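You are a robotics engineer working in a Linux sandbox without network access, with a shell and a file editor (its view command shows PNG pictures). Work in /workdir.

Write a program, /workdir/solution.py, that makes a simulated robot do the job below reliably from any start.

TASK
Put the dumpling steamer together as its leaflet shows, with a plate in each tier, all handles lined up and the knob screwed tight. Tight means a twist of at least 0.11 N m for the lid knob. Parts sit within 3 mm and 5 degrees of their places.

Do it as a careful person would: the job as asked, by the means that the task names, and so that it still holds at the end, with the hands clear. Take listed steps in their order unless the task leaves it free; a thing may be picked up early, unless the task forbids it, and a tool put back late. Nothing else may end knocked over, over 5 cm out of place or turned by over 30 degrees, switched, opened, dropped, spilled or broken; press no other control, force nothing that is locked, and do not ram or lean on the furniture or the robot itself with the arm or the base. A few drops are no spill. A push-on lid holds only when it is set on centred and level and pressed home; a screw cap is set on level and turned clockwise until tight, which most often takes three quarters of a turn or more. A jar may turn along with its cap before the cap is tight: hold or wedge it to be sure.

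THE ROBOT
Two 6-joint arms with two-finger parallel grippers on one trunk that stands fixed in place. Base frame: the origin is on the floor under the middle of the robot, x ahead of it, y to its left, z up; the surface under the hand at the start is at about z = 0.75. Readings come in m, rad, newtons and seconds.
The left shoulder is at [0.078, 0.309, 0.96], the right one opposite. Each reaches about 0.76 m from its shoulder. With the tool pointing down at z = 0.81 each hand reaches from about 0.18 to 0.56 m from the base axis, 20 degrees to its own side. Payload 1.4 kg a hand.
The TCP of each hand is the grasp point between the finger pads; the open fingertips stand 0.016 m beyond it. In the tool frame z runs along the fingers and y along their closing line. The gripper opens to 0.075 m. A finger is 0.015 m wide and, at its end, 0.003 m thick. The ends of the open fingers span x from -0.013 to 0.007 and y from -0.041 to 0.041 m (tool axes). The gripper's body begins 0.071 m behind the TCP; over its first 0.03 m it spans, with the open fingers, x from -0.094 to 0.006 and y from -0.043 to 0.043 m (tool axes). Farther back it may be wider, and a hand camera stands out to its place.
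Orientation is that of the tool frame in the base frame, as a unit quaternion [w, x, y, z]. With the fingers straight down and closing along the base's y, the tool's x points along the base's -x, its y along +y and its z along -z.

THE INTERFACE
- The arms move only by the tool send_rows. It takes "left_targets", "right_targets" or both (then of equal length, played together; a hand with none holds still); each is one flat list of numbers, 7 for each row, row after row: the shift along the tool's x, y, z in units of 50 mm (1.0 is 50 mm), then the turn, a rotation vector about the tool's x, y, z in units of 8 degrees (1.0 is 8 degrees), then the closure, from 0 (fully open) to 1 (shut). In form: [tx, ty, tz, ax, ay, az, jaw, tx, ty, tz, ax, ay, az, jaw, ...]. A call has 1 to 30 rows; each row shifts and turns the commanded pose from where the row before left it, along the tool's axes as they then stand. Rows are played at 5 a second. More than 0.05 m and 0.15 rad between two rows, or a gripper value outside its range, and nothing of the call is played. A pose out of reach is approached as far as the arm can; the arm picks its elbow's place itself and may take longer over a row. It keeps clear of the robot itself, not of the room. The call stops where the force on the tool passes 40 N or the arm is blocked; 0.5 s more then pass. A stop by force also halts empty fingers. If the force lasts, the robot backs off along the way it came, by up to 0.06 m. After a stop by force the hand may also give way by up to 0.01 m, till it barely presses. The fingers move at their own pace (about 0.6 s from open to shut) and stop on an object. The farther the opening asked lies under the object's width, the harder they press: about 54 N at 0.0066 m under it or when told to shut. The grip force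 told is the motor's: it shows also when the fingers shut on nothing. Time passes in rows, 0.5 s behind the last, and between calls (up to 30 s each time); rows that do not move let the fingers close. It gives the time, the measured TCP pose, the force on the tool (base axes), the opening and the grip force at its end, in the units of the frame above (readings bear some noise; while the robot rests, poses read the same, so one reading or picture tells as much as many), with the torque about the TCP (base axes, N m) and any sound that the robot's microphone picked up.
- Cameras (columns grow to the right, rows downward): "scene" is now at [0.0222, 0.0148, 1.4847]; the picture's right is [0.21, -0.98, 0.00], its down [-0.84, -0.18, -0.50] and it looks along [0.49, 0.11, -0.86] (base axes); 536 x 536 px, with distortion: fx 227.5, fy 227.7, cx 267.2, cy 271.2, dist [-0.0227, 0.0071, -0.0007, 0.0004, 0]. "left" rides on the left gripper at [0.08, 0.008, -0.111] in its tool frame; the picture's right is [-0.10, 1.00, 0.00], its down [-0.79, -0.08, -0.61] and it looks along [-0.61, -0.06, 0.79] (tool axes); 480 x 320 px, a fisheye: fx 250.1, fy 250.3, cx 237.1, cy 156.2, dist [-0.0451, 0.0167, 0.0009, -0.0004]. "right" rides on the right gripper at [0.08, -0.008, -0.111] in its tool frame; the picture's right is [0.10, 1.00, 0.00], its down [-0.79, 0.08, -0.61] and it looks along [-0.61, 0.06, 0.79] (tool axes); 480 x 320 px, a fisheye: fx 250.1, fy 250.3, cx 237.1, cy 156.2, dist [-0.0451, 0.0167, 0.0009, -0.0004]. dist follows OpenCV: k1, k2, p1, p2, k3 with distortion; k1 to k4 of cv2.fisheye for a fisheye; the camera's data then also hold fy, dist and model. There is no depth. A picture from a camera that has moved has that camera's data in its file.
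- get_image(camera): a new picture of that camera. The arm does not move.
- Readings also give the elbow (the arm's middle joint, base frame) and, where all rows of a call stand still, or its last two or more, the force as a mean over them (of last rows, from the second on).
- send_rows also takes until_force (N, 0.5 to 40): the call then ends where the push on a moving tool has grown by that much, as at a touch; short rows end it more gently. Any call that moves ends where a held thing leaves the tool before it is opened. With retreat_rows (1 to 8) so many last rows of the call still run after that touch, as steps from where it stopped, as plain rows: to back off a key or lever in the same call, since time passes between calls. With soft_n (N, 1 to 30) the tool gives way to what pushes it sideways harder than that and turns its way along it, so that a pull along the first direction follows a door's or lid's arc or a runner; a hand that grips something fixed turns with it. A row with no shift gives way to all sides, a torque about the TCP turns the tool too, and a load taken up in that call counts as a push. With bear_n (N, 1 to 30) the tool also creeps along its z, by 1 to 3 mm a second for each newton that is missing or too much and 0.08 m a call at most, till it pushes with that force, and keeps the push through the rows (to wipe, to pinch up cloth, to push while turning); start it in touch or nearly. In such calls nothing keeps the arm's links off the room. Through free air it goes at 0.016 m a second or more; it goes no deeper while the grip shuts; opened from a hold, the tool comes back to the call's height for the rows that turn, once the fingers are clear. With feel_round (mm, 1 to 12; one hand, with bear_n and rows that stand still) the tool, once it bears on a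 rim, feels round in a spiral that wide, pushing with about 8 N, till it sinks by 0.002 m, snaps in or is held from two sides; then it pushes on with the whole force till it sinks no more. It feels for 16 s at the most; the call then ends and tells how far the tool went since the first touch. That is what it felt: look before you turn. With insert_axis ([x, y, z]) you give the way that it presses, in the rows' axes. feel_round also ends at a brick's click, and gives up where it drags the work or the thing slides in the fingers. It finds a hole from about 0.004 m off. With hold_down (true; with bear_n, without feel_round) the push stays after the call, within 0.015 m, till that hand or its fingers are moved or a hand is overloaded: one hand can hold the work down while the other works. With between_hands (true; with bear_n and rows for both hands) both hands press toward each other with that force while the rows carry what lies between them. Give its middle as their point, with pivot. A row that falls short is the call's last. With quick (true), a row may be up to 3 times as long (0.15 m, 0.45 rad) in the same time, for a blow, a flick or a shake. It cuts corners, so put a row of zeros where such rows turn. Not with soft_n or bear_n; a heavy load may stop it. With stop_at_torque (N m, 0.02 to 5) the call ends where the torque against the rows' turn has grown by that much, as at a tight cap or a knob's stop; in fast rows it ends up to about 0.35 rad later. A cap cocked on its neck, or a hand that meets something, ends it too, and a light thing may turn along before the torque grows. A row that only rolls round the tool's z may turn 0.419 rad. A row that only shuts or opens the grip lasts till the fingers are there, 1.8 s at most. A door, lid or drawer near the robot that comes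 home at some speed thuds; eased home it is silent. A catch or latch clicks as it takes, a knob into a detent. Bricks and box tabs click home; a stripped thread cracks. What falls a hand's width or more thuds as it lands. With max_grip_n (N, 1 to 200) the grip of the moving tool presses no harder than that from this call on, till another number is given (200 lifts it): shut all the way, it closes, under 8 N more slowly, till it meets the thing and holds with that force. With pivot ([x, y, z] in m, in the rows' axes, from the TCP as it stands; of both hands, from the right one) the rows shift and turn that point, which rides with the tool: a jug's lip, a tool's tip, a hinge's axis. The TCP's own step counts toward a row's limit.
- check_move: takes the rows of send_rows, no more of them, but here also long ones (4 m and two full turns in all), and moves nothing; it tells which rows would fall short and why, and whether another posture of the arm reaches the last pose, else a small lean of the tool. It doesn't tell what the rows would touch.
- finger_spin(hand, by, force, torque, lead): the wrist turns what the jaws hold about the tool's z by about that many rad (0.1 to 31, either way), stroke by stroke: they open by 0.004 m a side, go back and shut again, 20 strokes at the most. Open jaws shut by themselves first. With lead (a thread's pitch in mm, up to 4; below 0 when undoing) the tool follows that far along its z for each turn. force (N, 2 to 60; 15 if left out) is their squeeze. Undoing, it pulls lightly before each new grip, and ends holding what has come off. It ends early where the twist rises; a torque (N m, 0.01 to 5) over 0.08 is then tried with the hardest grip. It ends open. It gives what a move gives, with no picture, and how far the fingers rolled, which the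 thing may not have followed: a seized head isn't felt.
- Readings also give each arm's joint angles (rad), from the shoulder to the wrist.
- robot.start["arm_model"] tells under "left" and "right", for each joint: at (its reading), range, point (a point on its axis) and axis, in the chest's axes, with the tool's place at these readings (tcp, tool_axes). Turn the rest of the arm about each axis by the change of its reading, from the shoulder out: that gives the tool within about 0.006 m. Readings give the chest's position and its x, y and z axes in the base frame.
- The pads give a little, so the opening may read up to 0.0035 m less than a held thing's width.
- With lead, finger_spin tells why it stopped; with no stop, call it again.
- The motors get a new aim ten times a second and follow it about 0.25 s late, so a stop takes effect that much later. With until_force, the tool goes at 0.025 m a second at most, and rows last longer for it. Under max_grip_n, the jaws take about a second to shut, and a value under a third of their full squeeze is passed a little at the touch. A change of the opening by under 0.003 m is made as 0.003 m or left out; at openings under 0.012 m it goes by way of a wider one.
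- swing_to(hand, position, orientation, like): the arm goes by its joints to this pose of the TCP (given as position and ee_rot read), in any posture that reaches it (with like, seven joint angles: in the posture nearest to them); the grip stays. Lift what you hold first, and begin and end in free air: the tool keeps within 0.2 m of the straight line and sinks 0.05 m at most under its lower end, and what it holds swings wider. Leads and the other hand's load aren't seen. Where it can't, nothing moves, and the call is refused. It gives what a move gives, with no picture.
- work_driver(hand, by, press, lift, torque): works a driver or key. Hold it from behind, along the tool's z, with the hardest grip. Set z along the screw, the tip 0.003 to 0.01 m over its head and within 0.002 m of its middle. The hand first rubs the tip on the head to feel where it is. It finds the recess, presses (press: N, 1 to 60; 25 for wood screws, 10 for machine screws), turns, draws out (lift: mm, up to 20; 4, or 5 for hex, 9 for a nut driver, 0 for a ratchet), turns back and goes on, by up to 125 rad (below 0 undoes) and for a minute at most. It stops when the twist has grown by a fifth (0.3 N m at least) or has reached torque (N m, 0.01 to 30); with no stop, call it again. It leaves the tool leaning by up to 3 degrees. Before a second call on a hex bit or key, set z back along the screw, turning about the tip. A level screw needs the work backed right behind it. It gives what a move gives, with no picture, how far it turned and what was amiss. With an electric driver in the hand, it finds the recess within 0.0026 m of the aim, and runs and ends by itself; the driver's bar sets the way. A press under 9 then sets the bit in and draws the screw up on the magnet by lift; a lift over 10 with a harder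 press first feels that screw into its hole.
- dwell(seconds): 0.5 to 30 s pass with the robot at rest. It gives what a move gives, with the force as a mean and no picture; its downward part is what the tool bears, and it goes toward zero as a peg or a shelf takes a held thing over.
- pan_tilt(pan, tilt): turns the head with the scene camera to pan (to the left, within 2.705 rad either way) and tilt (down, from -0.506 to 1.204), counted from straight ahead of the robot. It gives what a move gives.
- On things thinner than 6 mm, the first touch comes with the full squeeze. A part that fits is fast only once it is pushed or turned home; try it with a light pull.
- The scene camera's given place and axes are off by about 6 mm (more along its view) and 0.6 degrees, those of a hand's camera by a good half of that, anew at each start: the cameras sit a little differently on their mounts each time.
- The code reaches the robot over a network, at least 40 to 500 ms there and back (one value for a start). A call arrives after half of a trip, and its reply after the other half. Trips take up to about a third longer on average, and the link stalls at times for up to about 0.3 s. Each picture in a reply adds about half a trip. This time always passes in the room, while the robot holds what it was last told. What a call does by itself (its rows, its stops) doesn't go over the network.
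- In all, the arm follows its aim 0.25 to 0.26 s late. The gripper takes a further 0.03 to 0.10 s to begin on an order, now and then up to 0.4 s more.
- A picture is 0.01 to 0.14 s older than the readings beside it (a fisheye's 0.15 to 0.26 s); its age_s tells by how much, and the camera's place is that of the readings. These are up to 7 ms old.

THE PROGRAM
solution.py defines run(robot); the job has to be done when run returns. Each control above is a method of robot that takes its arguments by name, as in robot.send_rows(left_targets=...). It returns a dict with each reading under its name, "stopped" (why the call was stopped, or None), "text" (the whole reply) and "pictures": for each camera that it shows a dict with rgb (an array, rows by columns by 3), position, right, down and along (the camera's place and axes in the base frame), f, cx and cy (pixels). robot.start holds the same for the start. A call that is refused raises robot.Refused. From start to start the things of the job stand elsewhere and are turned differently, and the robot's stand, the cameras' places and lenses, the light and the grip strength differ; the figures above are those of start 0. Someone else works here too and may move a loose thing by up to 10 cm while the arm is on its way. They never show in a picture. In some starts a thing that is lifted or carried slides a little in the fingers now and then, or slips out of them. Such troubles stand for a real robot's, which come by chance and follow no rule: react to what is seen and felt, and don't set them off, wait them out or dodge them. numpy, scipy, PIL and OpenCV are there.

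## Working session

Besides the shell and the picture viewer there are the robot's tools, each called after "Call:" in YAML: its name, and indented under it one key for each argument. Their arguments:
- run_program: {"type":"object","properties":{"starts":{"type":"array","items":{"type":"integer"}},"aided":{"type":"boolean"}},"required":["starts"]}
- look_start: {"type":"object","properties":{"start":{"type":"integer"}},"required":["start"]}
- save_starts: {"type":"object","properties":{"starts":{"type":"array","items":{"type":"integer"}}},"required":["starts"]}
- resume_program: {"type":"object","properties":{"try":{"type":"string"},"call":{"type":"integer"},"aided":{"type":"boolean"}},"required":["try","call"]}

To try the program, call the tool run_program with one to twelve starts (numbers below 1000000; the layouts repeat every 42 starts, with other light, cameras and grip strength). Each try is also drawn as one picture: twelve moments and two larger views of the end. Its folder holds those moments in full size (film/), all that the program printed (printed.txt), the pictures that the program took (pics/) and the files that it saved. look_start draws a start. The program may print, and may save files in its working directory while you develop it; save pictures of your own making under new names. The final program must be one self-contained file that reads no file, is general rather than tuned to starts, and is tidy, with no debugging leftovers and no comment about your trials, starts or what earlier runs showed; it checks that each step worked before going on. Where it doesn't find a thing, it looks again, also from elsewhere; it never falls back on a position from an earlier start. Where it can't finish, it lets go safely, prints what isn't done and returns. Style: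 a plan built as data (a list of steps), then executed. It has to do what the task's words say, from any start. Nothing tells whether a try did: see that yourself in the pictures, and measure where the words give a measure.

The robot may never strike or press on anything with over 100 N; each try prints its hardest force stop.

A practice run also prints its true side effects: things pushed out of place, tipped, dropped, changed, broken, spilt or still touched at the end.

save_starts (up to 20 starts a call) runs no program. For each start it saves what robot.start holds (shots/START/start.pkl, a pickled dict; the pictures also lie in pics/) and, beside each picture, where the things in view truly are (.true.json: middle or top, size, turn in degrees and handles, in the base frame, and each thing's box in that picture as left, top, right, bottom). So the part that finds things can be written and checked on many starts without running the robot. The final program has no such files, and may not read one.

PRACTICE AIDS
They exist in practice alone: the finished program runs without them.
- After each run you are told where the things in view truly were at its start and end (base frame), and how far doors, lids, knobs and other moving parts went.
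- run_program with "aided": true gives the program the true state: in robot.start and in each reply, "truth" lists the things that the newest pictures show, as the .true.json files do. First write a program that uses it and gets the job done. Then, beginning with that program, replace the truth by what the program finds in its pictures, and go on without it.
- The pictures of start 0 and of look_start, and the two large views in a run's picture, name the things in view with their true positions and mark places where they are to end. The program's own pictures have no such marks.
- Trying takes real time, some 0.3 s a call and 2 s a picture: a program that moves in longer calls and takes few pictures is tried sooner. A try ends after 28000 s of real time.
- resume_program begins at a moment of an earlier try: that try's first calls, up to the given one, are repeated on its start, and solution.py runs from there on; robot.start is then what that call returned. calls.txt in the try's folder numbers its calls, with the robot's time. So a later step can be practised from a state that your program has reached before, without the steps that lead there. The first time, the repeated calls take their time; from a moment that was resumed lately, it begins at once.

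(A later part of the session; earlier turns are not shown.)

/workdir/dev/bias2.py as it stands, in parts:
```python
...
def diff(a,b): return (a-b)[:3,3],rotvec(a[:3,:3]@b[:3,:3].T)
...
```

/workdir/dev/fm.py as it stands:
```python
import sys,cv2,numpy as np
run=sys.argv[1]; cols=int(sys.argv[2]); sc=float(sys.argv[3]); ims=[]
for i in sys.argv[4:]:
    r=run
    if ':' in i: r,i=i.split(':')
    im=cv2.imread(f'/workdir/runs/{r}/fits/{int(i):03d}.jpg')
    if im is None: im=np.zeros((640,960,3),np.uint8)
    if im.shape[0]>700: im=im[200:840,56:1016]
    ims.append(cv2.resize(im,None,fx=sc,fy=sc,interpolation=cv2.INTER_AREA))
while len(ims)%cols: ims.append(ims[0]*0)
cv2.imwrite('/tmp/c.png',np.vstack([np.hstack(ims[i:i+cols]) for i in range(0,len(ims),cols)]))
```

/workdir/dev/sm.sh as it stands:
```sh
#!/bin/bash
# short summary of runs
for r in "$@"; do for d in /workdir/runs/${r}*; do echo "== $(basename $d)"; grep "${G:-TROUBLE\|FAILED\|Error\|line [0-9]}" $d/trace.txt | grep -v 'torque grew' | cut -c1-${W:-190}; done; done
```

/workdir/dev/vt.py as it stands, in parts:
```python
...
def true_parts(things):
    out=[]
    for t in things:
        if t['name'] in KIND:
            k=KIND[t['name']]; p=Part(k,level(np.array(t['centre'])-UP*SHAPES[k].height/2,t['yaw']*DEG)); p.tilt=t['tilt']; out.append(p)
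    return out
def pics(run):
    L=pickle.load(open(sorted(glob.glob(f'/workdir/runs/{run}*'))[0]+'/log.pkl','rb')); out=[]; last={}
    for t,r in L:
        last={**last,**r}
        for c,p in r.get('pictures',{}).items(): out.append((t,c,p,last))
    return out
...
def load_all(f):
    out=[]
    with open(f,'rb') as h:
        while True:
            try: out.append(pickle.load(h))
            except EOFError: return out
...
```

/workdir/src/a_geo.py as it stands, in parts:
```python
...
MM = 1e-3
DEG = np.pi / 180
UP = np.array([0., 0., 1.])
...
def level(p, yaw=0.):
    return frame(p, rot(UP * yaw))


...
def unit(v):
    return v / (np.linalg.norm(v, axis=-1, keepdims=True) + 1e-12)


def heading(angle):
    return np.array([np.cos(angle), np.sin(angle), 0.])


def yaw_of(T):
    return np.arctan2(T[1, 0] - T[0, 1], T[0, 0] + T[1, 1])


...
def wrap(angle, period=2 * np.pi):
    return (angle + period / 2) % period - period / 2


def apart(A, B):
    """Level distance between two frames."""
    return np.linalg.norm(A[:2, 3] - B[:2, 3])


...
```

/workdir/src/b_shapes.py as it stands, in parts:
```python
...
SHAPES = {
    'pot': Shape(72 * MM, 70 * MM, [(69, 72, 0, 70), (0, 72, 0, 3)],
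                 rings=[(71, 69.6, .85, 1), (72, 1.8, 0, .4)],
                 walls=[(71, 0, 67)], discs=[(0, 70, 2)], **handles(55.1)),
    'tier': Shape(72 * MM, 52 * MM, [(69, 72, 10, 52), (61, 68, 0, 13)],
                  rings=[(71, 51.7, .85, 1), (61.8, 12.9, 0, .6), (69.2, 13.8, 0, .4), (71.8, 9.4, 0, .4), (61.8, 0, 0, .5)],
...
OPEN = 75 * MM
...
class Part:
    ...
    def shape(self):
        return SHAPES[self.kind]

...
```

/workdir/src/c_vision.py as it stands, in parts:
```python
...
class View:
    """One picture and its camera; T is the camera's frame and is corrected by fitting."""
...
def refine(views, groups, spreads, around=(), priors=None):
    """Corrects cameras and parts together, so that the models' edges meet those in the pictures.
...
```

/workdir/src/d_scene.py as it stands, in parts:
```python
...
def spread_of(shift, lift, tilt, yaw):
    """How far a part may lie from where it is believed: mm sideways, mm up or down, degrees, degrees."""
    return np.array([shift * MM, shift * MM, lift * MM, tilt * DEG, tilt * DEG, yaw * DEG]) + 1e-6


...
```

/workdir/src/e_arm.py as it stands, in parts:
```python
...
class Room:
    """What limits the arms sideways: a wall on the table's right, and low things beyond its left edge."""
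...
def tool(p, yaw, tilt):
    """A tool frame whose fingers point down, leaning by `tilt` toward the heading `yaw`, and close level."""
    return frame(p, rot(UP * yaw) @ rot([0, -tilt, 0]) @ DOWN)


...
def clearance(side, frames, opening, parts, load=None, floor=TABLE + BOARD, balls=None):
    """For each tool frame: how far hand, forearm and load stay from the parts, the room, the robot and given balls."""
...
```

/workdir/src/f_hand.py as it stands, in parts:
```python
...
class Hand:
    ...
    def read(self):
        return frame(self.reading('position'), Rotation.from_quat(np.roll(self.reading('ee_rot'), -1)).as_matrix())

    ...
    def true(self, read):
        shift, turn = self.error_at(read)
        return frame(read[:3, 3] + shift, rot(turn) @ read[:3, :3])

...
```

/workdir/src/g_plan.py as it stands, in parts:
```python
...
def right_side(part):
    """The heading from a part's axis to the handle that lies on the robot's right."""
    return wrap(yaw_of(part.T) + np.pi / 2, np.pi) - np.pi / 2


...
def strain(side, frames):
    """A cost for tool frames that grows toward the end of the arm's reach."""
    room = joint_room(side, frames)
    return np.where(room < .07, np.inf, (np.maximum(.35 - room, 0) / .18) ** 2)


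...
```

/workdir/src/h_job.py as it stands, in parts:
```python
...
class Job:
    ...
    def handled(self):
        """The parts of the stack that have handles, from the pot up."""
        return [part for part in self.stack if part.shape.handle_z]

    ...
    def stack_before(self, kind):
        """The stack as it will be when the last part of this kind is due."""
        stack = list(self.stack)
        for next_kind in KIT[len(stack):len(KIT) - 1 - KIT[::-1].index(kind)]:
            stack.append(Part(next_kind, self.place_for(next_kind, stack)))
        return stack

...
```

```bash
cd /workdir && grep -B7 -A6 "TROUBLE the left hand has no free" runs/039_start32/trace.txt | cut -c1-200; grep -B14 -A4 "TROUBLE the left hand stopped in row 2 (left hand): the force" runs/039_start22/trace.txt | grep -v "bias\|stops so" | cut -c1-200; G='CENTRE.* k(' W=260 dev/sm.sh 039; G='misfit' W=110 dev/sm.sh 039 | awk '{print $5}' | sort -n | tail -5
```

```text
 501.4 c323     STACK est t(0.6,-0.9;-0.1) t(0.4,-0.1;-0.2) t(0.8,1.2;0.2) TRUE t(1,-1;0) t(0,-1;0) t(1,0;0) pot [0.425, 0.119] -90.0
 501.4 c323 DONE line up its handles
 501.4 c323 STEP plate in the third tier
 507.6 c324 right travel<park n1 to [ 241 -331  999] off [ 1.4 -0.7 -0.6] 0.5 F [ 1.0 -0.3 -0.3] Tz 0.06 
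 507.6 c325 SURVEY stack 6 pot err [-1.1 -1.1  0.0] yaw 0.3 tilt 0.0/0
 507.6 c325 PLAN plate left final True cost 0.5 from [475.0 -93.0 754.0] to [425.0 119.0 907.0] tilt 31 yaw -40 -> -40
 509.8 c326 left jaws 40 -> 40.3 0.1
 509.8 c326 TROUBLE the left hand has no free way travel<pick<fetch
 509.8 c327 SURVEY stack 6 pot err [-1.1 -1.1  0.0] yaw 0.3 tilt 0.0/0
 509.8 c327     [531 593 754] lid err [ 3.5  9.2 -3.3] yaw 0.5 tilt 3.0/6
 509.8 c327     [475 -93 754] plate err [-0.6 -0.9 -3.1] yaw 0.0 tilt 0.8/0
 509.8 c327     [252 199 752] knob err [-2.8 -1.8  1.9] yaw 0.0 tilt 0.0/0
 509.8 c327 PLAN plate left final True cost 0.7 from [475.0 -93.0 754.0] to [425.0 119.0 907.0] tilt 36 yaw -10 -> -10
 512.0 c328 left jaws 40 -> 40.3 0.0
1268.9 c745 left creep<centre n1 to [ 523   66 1001] off [-7.2  0.3  5.0] 0.7 F [-5.8  1.7 -0.2] Tz 0.04 
1270.0 c746 left creep<centre n1 to [ 524   66 1001] off [-8.1 -0.4  5.6] 0.8 F [-4.9  1.5  0.2] Tz 0.02 
1270.0 c746   CREEP [525.3  66.3] [524.4  65.7] t(1,0) t(3,0) t(4,-1) l(6,-2) k(6,-2) pot [0.526, 0.067]
1271.7 c747 left creep<centre n1 to [ 520   65 1001] off [-1.1 -1.2  4.8] 0.2 F [ 3.5 -0.9  2.1] Tz -0.04 
1273.2 c748 left creep<centre n1 to [ 517   65 1001] off [ 3.3 -2.1  5.3] 1.2 F [13.0 -4.8  6.4] Tz -0.10 
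1274.4 c749 left creep<centre n1 to [ 515   66 1001] off [ 5.0 -2.1  5.4] 1.6 F [ 7.5 -2.9  4.1] Tz -0.03 
1275.5 c750 left creep<centre n1 to [ 513   66 1001] off [ 5.5 -2.3  5.3] 1.6 F [ 4.1 -0.7  1.0] Tz -0.08 
1275.5 c750   CREEP [512.8  66.3] [513.2  66.0] t(1,0) t(3,0) t(3,-1) l(1,0) k(1,0) pot [0.526, 0.067]
1277.0 c751 left creep<centre n1 to [ 516   68 1000] off [ 0.4 -0.8  4.6] 0.8 F [-4.0  1.7 -0.3] Tz 0.04 
1278.3 c752 left creep<centre n1 to [ 519   67 1000] off [-1.5 -0.2  4.5] 0.2 F [-4.7  1.6  0.0] Tz 0.07 
1279.3 c753 left creep<centre n1 to [ 520   67 1000] off [-3.0  0.3  4.4] 0.1 F [-8.4  3.7 -0.3] Tz 0.04 
1280.4 c754 left creep<centre n1 to [ 520   66 1000] off [-4.0  0.4  4.6] 0.1 F [-3.7  1.7  0.2] Tz 0.02 
1280.4 c754   CREEP [521.1  66.3] [520.1  66.4] t(1,0) t(3,0) t(3,-1) l(5,-2) k(5,-2) pot [0.526, 0.067]
1281.5 c755 TROUBLE the left hand stopped in row 2 (left hand): the force on the tool passed its limit at 40 N (the readings are from after the stop); the commanded pose is now the measured one play<m
1282.5 c756 left jaws 50 -> 50.0 0.0
1284.4 c757 left recover<attempt n1 to [ 503   75 1034] off [ 0.4 -0.3 -2.0] 0.2 F [ 0.4 -0.2 -0.3] Tz 0.06 
== 039_start11
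== 039_start22
1612.2 c943 CENTRE t(1,2) t(3,1) t(4,0) l(4,1) k(4,1) pot [0.521, 0.063] -> t(1,1) t(3,1) t(4,0) l(4,1) k(4,1) pot [0.521, 0.063] | t(1,1;1) t(3,1;0) t(4,0;-1) l(4,1;0) k(4,1;-7) pot [0.521, 0.063] -88.0
== 039_start29
1390.0 c802 CENTRE t(1,-1) t(3,-1) t(3,0) l(3,-1) k(3,-1) pot [0.525, 0.114] -> t(1,0) t(2,0) t(3,0) l(3,2) k(3,2) pot [0.525, 0.114] | t(1,0;-1) t(2,0;-1) t(3,0;0) l(3,2;1) k(3,2;45) pot [0.525, 0.114] -93.0
== 039_start31
== 039_start32
1258.9 c746 CENTRE t(0,-2) t(1,-3) t(2,-1) l(3,-2) k(3,-2) pot [0.425, 0.119] -> t(1,-2) t(1,-3) t(1,-3) l(1,-2) k(1,-2) pot [0.425, 0.119] | t(1,-2;0) t(1,-3;-3) t(1,-3;-1) l(1,-2;-1) k(1,-2;15) pot [0.425, 0.119] -90.0
== 039_start38
1368.4 c678 CENTRE t(0,-1) t(0,1) t(0,-1) l(1,-1) k(1,-1) pot [0.477, 0.163] -> t(0,-1) t(0,-2) t(-1,-1) l(0,-1) k(0,-1) pot [0.477, 0.163] | t(0,-1;0) t(0,-2;0) t(-1,-1;-1) l(0,-1;-1) k(0,-1;6) pot [0.477, 0.163] -89.0
0.43
0.44
0.46
0.55
0.65
```

```bash
cd /workdir && for r in 039_start22 039_start29 039_start32 039_start38; do sed -n '/STEP knob on the stud/,/DONE knob on the stud/p' runs/$r/trace.txt | grep 'left mount_knob<\|KNOB' | sed 's/ to \[.*TRUE/ TRUE/' | cut -c1-200; echo; done
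```

```text
 732.6 c446 KNOB 34.8 screwed 0 TRUE knob z 36 rel yaw 172 lid [0.53, 0.07, 0.958] yaw -88.0 tilt 0

 811.1 c490 left mount_knob<attempt n1 TRUE knob-lid [ 0.0  0.0 36.0] yaw 43 tilt 0 EST [ 0.5 -0.8 34.3] yaw 88.0 tilt 0.3
 816.3 c495 KNOB 34.7 screwed 0 TRUE knob z 36 rel yaw 43 lid [0.527, 0.115, 0.958] yaw -92.0 tilt 0

 800.9 c511 left mount_knob<attempt n1 TRUE knob-lid [ 0.0  0.0 36.0] yaw 17 tilt 1 EST [ 0.4 -1.1 35.2] yaw -46.8 tilt 0.3
 805.6 c516 KNOB 34.4 screwed 0 TRUE knob z 36 rel yaw 17 lid [0.427, 0.118, 0.958] yaw -91.0 tilt 0

 877.6 c466 left mount_knob<attempt n1 TRUE knob-lid [ 0.0  0.0 38.0] yaw 7 tilt 1 EST [-0.3 -0.3 37.0] yaw -88.8 tilt 0.4
 883.3 c471 KNOB 34.8 screwed 0 TRUE knob z 36 rel yaw 7 lid [0.475, 0.164, 0.958] yaw -90.0 tilt 0
```

```bash
cd /workdir && cat > dev/y6.py <<'EOF'
# accuracy of per-part shifts from the side view
exec(open('/workdir/dev/vt.py').read())
import os,time
rows=[]
for d in sorted(glob.glob('/workdir/runs/03[1-9]_*')):
    if not os.path.exists(d+'/cases.pkl'): continue
    cases=load_all(d+'/cases.pkl'); P={n:p for n,c,p in load_all(d+'/pics.pkl')}
    for c in cases:
        if not c['who'].startswith('look<read_stack') or len(c['parts'])<6: continue
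        tr=[p for p in true_parts(c['truth']) if p.shape.handle_z]
        pot=[p for p in tr if p.kind=='pot']
        if not pot: continue
        on=sorted([p for p in tr if apart(p.T,pot[0].T)<.02],key=lambda p:p.p[2])
        n=len([k for k,_ in c['parts'] if SHAPES[k].handle_z])
        if len(on)!=n: continue
        rows.append(dict(run=os.path.basename(d),c={k:c[k] for k in c if k!='truth'},pic=P[c['pic']],true=[p.T for p in on]))
pickle.dump(rows,open('/tmp/side.pkl','wb')); print(len(rows),sum('inspect' in r['c']['who'] for r in rows))
EOF
python dev/y6.py; cat > dev/y7.py <<'EOF'
exec(open('/workdir/dev/vt.py').read())
rows=pickle.load(open('/tmp/side.pkl','rb'))
def ev(r):
    c=r['c']; v=View(r['pic']); v.T=c['T2']; v.pivot=c['pivot']; v.sigma=spread_of(20,20,4,4); v.open=np.unpackbits(c['open'])[:v.open.size].reshape(v.open.shape).astype(v.open.dtype)
    H=[Part(k,T) for (k,_),T in zip(c['parts'],c['parts2']) if SHAPES[k].handle_z]
    for p,T in zip(H[1:],r['true'][1:]): p.T=level([*H[0].p[:2],p.p[2]],yaw_of(H[0].T)+wrap(yaw_of(T)-yaw_of(r['true'][0]),np.pi))
    g=[([p],spread_of(4,.1,.1,5) if k else spread_of(0,0,0,3)) for k,p in enumerate(H)]
    for _ in range(2): C=refine([v],g,(3,2,1.5,1,1))
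    along=unit((H[0].p-v.T[:3,3])*[1,1,0]); ax=np.array([along,np.cross(UP,along)])
    return [(p.kind,k,*(ax@((p.p-H[0].p)-(T[:3,3]-r['true'][0][:3,3])))/MM) for k,(p,T) in enumerate(zip(H,r['true'])) if k]
for who in ('inspect','hold'):
    E=[e for r in rows if who in r['c']['who'] for e in ev(r)]
    for k in (1,2,3,4):
        a=np.array([e[2:] for e in E if e[1]==k]); print(who,k,len(a),'mean',a.mean(0),'sd',a.std(0))
EOF
time python dev/y7.py
```

```text
216 97
inspect 1 97 mean [-0.   -0.18] sd [1.49 0.53]
inspect 2 97 mean [-0.2  -0.51] sd [1.42 0.57]
inspect 3 97 mean [ 0.34 -0.72] sd [2.24 0.85]
inspect 4 80 mean [ 1.02 -1.46] sd [2.41 1.7 ]
hold 1 119 mean [0.29 0.89] sd [1.35 1.21]
hold 2 119 mean [1.06 0.68] sd [1.41 1.2 ]
hold 3 119 mean [1.09 0.78] sd [1.86 1.32]
hold 4 115 mean [0.82 1.31] sd [1.67 2.02]
real	0m58.006s
user	0m54.721s
sys	0m0.510s
```

```bash
cd /workdir && grep -n "read_stack<\(inspect\|hold\)" runs/039_start29/trace.txt | tail -6 | cut -c1-100; python dev/fm.py 039_start29 2 0.8 $(grep "read_stack<\(inspect\|hold\)" runs/039_start29/trace.txt | tail -6 | head -4 | sed 's/.*pic\([0-9]*\) .*/\1/')
```

```text
760: 831.3 c501   pic98 look<read_stack<hold q 0.53 (246+140) moved 4.7 0.7 knob err [ 0.3 -2.5 -1.1
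766: 838.0 c504   pic99 look<read_stack<hold q 0.61 (231+129) moved 3.8 0.2 knob err [ 0.3 -2.5 -1.1
774: 844.4 c509   pic100 look<read_stack<hold q 0.61 (226+124) moved 1.5 0.2 knob err [ 0.3 -2.5 -1.
779: 847.5 c511   pic101 look<read_stack<hold q 0.63 (227+120) moved 1.4 0.2 knob err [ 0.3 -2.5 -1.
1099:1247.8 c709   pic132 look<read_stack<inspect q 0.51 (302+135) moved 4.1 0.7 knob err [ 0.2 -1.9
1235:1402.5 c808   pic137 look<read_stack<inspect q 0.55 (289+139) moved 2.0 0.7 knob err [-0.9 -4.2
```

View /tmp/c.png

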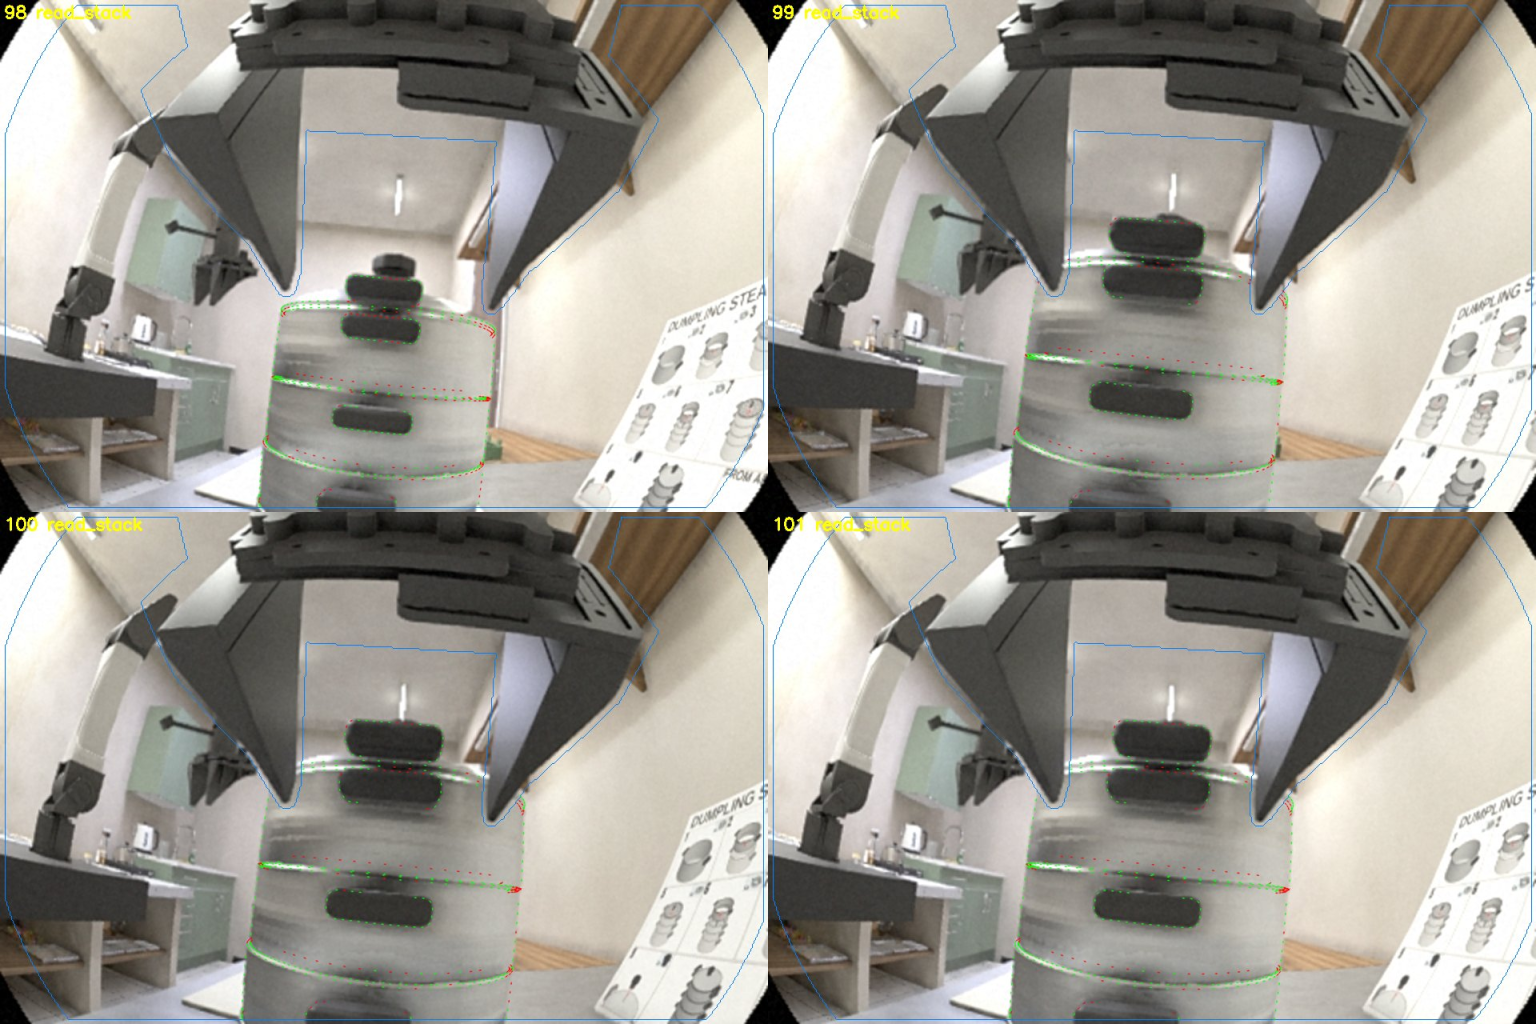

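```bash
cd /workdir && cat >> dev/y7.py <<'EOF'
    A=np.array([[e[2:] for e in x] for x in (ev(r) for r in rows if who in r['c']['who'] and '03'+r['run'][2]>='033') if len(x)==4])
    D=np.diff(A,axis=1)
    print(who,'neighbours across: mean',D[...,1].mean(0),'sd',D[...,1].std(0),'mad',1.48*np.median(np.abs(D[...,1]-np.median(D[...,1],0)),0),' along: mean',D[...,0].mean(0),'sd',D[...,0].std(0))
EOF
python dev/y7.py | grep neigh; python dev/fm.py 039_start29 2 0.8 132 137
```

```text
inspect neighbours across: mean [-0.33 -0.37 -0.66] sd [0.52 0.58 1.23] mad [0.46 0.57 1.33]  along: mean [-0.03  0.19  1.15] sd [1.42 1.03 1.59]
hold neighbours across: mean [-0.22  0.19  0.41] sd [0.52 0.74 1.89] mad [0.53 0.55 0.95]  along: mean [ 0.88  0.01 -0.31] sd [1.23 1.55 1.85]
```

View /tmp/c.png

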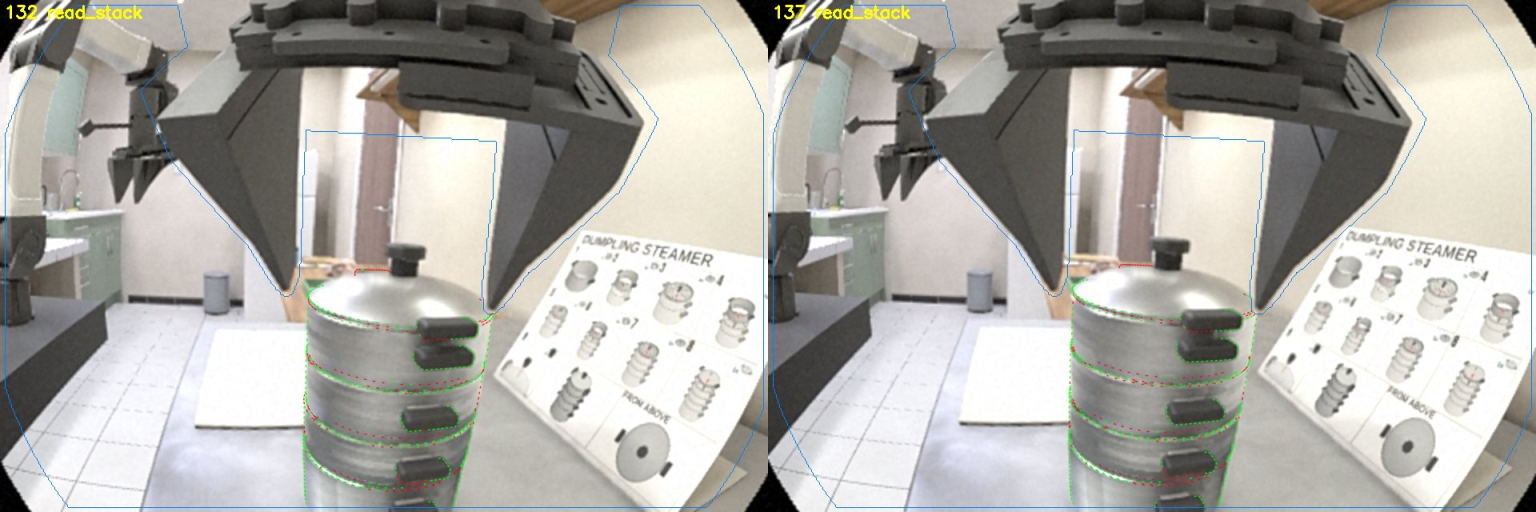

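```bash
cd /workdir && grep -n "def best_turn" -A14 src/d_scene.py; cat > dev/y8.py <<'EOF'
exec(open('/workdir/dev/vt.py').read())
exec(''.join(open(f).read() for f in sorted(glob.glob('/workdir/src/*.py'))))
import os
for n in range(40):
    class R: start=pickle.load(open(f'/workdir/shots/{n}/start.pkl','rb'))
    j=Job(R); tr=json.load(open(f'/workdir/shots/{n}/pics/000_scene.true.json')); tr=tr['things'] if isinstance(tr,dict) else tr
    parts=true_parts(tr); j.stack=[p for p in parts if p.kind=='pot']
    if not j.stack: continue
    y=j.stack[0].p[1]; Room.wall=-.443 if y>.135 else -.493 if y>.08 else -.543
    j.stack=j.stack_before('knob'); s=f'{n:2d} {j.stack[0].p[:2]} {yaw_of(j.stack[0].T)/DEG:4.0f}'
    for side,top,outs in (('right',j.handled[1],np.arange(0,41,10)),('right',j.handled[-1],np.arange(0,41,10)),('left',j.handled[-1],np.arange(90,141,10))):
        F=np.array([tool(top.p+heading(o)*.19+UP*.095,o+np.pi,35*DEG) for o in right_side(j.stack[0])-outs*DEG])
        c=strain(side,F)+np.where(clearance(side,F,OPEN,[])<.02,100,0); s+=' | '+' '.join('%4.1f'%min(x,99) for x in c)
    if n%2==0: print(s)
EOF
python dev/y8.py
```

```text
107:def best_turn(view, part, around):
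108-    """The part's frame, turned about its axis till its handles meet those in the picture."""
109-    def score(angle):
110-        found, due = support(view, [Part(part.kind, part.T @ level((0, 0, 0), angle))], around, 1.5)[0, 1]
111-        return found / (due + 10) - abs(angle) / 4
112-
113-    return part.T @ level((0, 0, 0), max(np.arange(-30, 31, 1.5) * DEG, key=score))
114-
115-
116-def best_set(options, wanted, gap=.11):
117-    """One candidate for each wanted kind, none overlapping another, with the highest quality in all."""
118-    least = .38
119-    choices = []
120-    for kind in sorted(set(wanted)):
121-        good = [fit for fit in options[kind] if fit[0] > least][:wanted.count(kind) + 3]
 0 [0.41 0.15]  -91 |  0.0  0.0  0.0  0.0  0.0 |  0.1  0.0  0.0  0.0  0.0 |  0.0  0.0  0.0  0.0  0.0  0.2
 2 [0.42 0.06]  -90 |  0.0  0.0  0.0  0.0  0.0 |  1.1  0.0  0.0  0.0  0.0 |  0.0  0.0  0.0  0.0  0.0  0.0
 4 [0.42 0.12]  -90 |  0.0  0.0  0.0  0.0  0.0 |  0.5  0.0  0.0  0.0  0.0 |  0.0  0.0  0.0  0.0  0.0  0.0
 6 [0.52 0.1 ]  -90 |  0.5  0.0  0.0  0.0  0.0 | 99.0  1.9  0.1  0.0  0.0 |  0.0  0.0  0.0  0.0  0.0  0.0
 8 [0.4  0.12]  -90 |  0.0  0.0  0.0  0.0  0.0 |  0.1  0.0  0.0  0.0  0.0 |  0.1  0.0  0.0  0.0  0.0  0.0
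10 [0.42 0.12]  -90 |  0.0  0.0  0.0  0.0  0.0 |  0.5  0.0  0.0  0.0  0.0 |  0.0  0.0  0.0  0.0  0.0  0.0
12 [0.36 0.1 ]  -87 |  0.0  0.0  0.0  0.0  0.0 |  0.1  0.0  0.0  0.0  0.0 |  1.2  0.3  0.0  0.0  0.0  0.0
14 [0.41 0.1 ]  -90 |  0.0  0.0  0.0  0.0  0.0 |  0.4  0.0  0.0  0.0  0.0 |  0.0  0.0  0.0  0.0  0.0  0.0
16 [0.47 0.17]  -90 |  0.0  0.0  0.0  0.0  0.0 | 99.0  0.7  0.0  0.0  0.0 |  0.0  0.0  0.0  0.0  0.0  0.0
18 [0.42 0.15]  -93 |  0.0  0.0  0.0  0.0  0.0 |  0.1  0.0  0.0  0.0  0.0 |  0.0  0.0  0.0  0.0  0.0  0.2
20 [0.36 0.11]  -96 |  0.0  0.0  0.0  0.0  0.0 |  0.0  0.0  0.0  0.0  0.0 |  0.5  0.0  0.0  0.0  0.0  0.3
22 [0.53 0.07]  -90 |  0.5  0.0  0.0  0.0  0.0 | 99.0  1.9  0.1  0.0  0.0 |  0.0  0.0  0.0  0.0  0.0  0.0
24 [0.46 0.16]  -82 |  0.6  0.0  0.0  0.0  0.0 | 99.0  2.1  0.1  0.0  0.0 |  0.0  0.0  0.0  0.0  0.0  0.0
26 [0.47 0.17]  -90 |  0.0  0.0  0.0  0.0  0.0 | 99.0  0.7  0.0  0.0  0.0 |  0.0  0.0  0.0  0.0  0.0  0.0
28 [0.42 0.12]  -90 |  0.0  0.0  0.0  0.0  0.0 |  0.5  0.0  0.0  0.0  0.0 |  0.0  0.0  0.0  0.0  0.0  0.0
30 [0.41 0.14]  -86 |  0.0  0.0  0.0  0.0  0.0 |  1.0  0.0  0.0  0.0  0.0 |  0.1  0.0  0.0  0.0  0.0  0.0
32 [0.42 0.12]  -90 |  0.0  0.0  0.0  0.0  0.0 |  0.5  0.0  0.0  0.0  0.0 |  0.0  0.0  0.0  0.0  0.0  0.0
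34 [0.42 0.16]  -89 |  0.0  0.0  0.0  0.0  0.0 |  0.7  0.0  0.0  0.0  0.0 |  0.0  0.0  0.0  0.0  0.0  0.1
36 [0.53 0.17]  -90 | 99.0  0.0  0.0  0.0  0.0 | 99.0 99.0  1.0  0.1  0.0 |  0.0  0.0  0.0  0.0  0.0  0.0
38 [0.47 0.17]  -88 |  0.2  0.0  0.0  0.0  0.0 | 99.0  1.1  0.0  0.0  0.0 |  0.0  0.0  0.0  0.0  0.0  0.0
```

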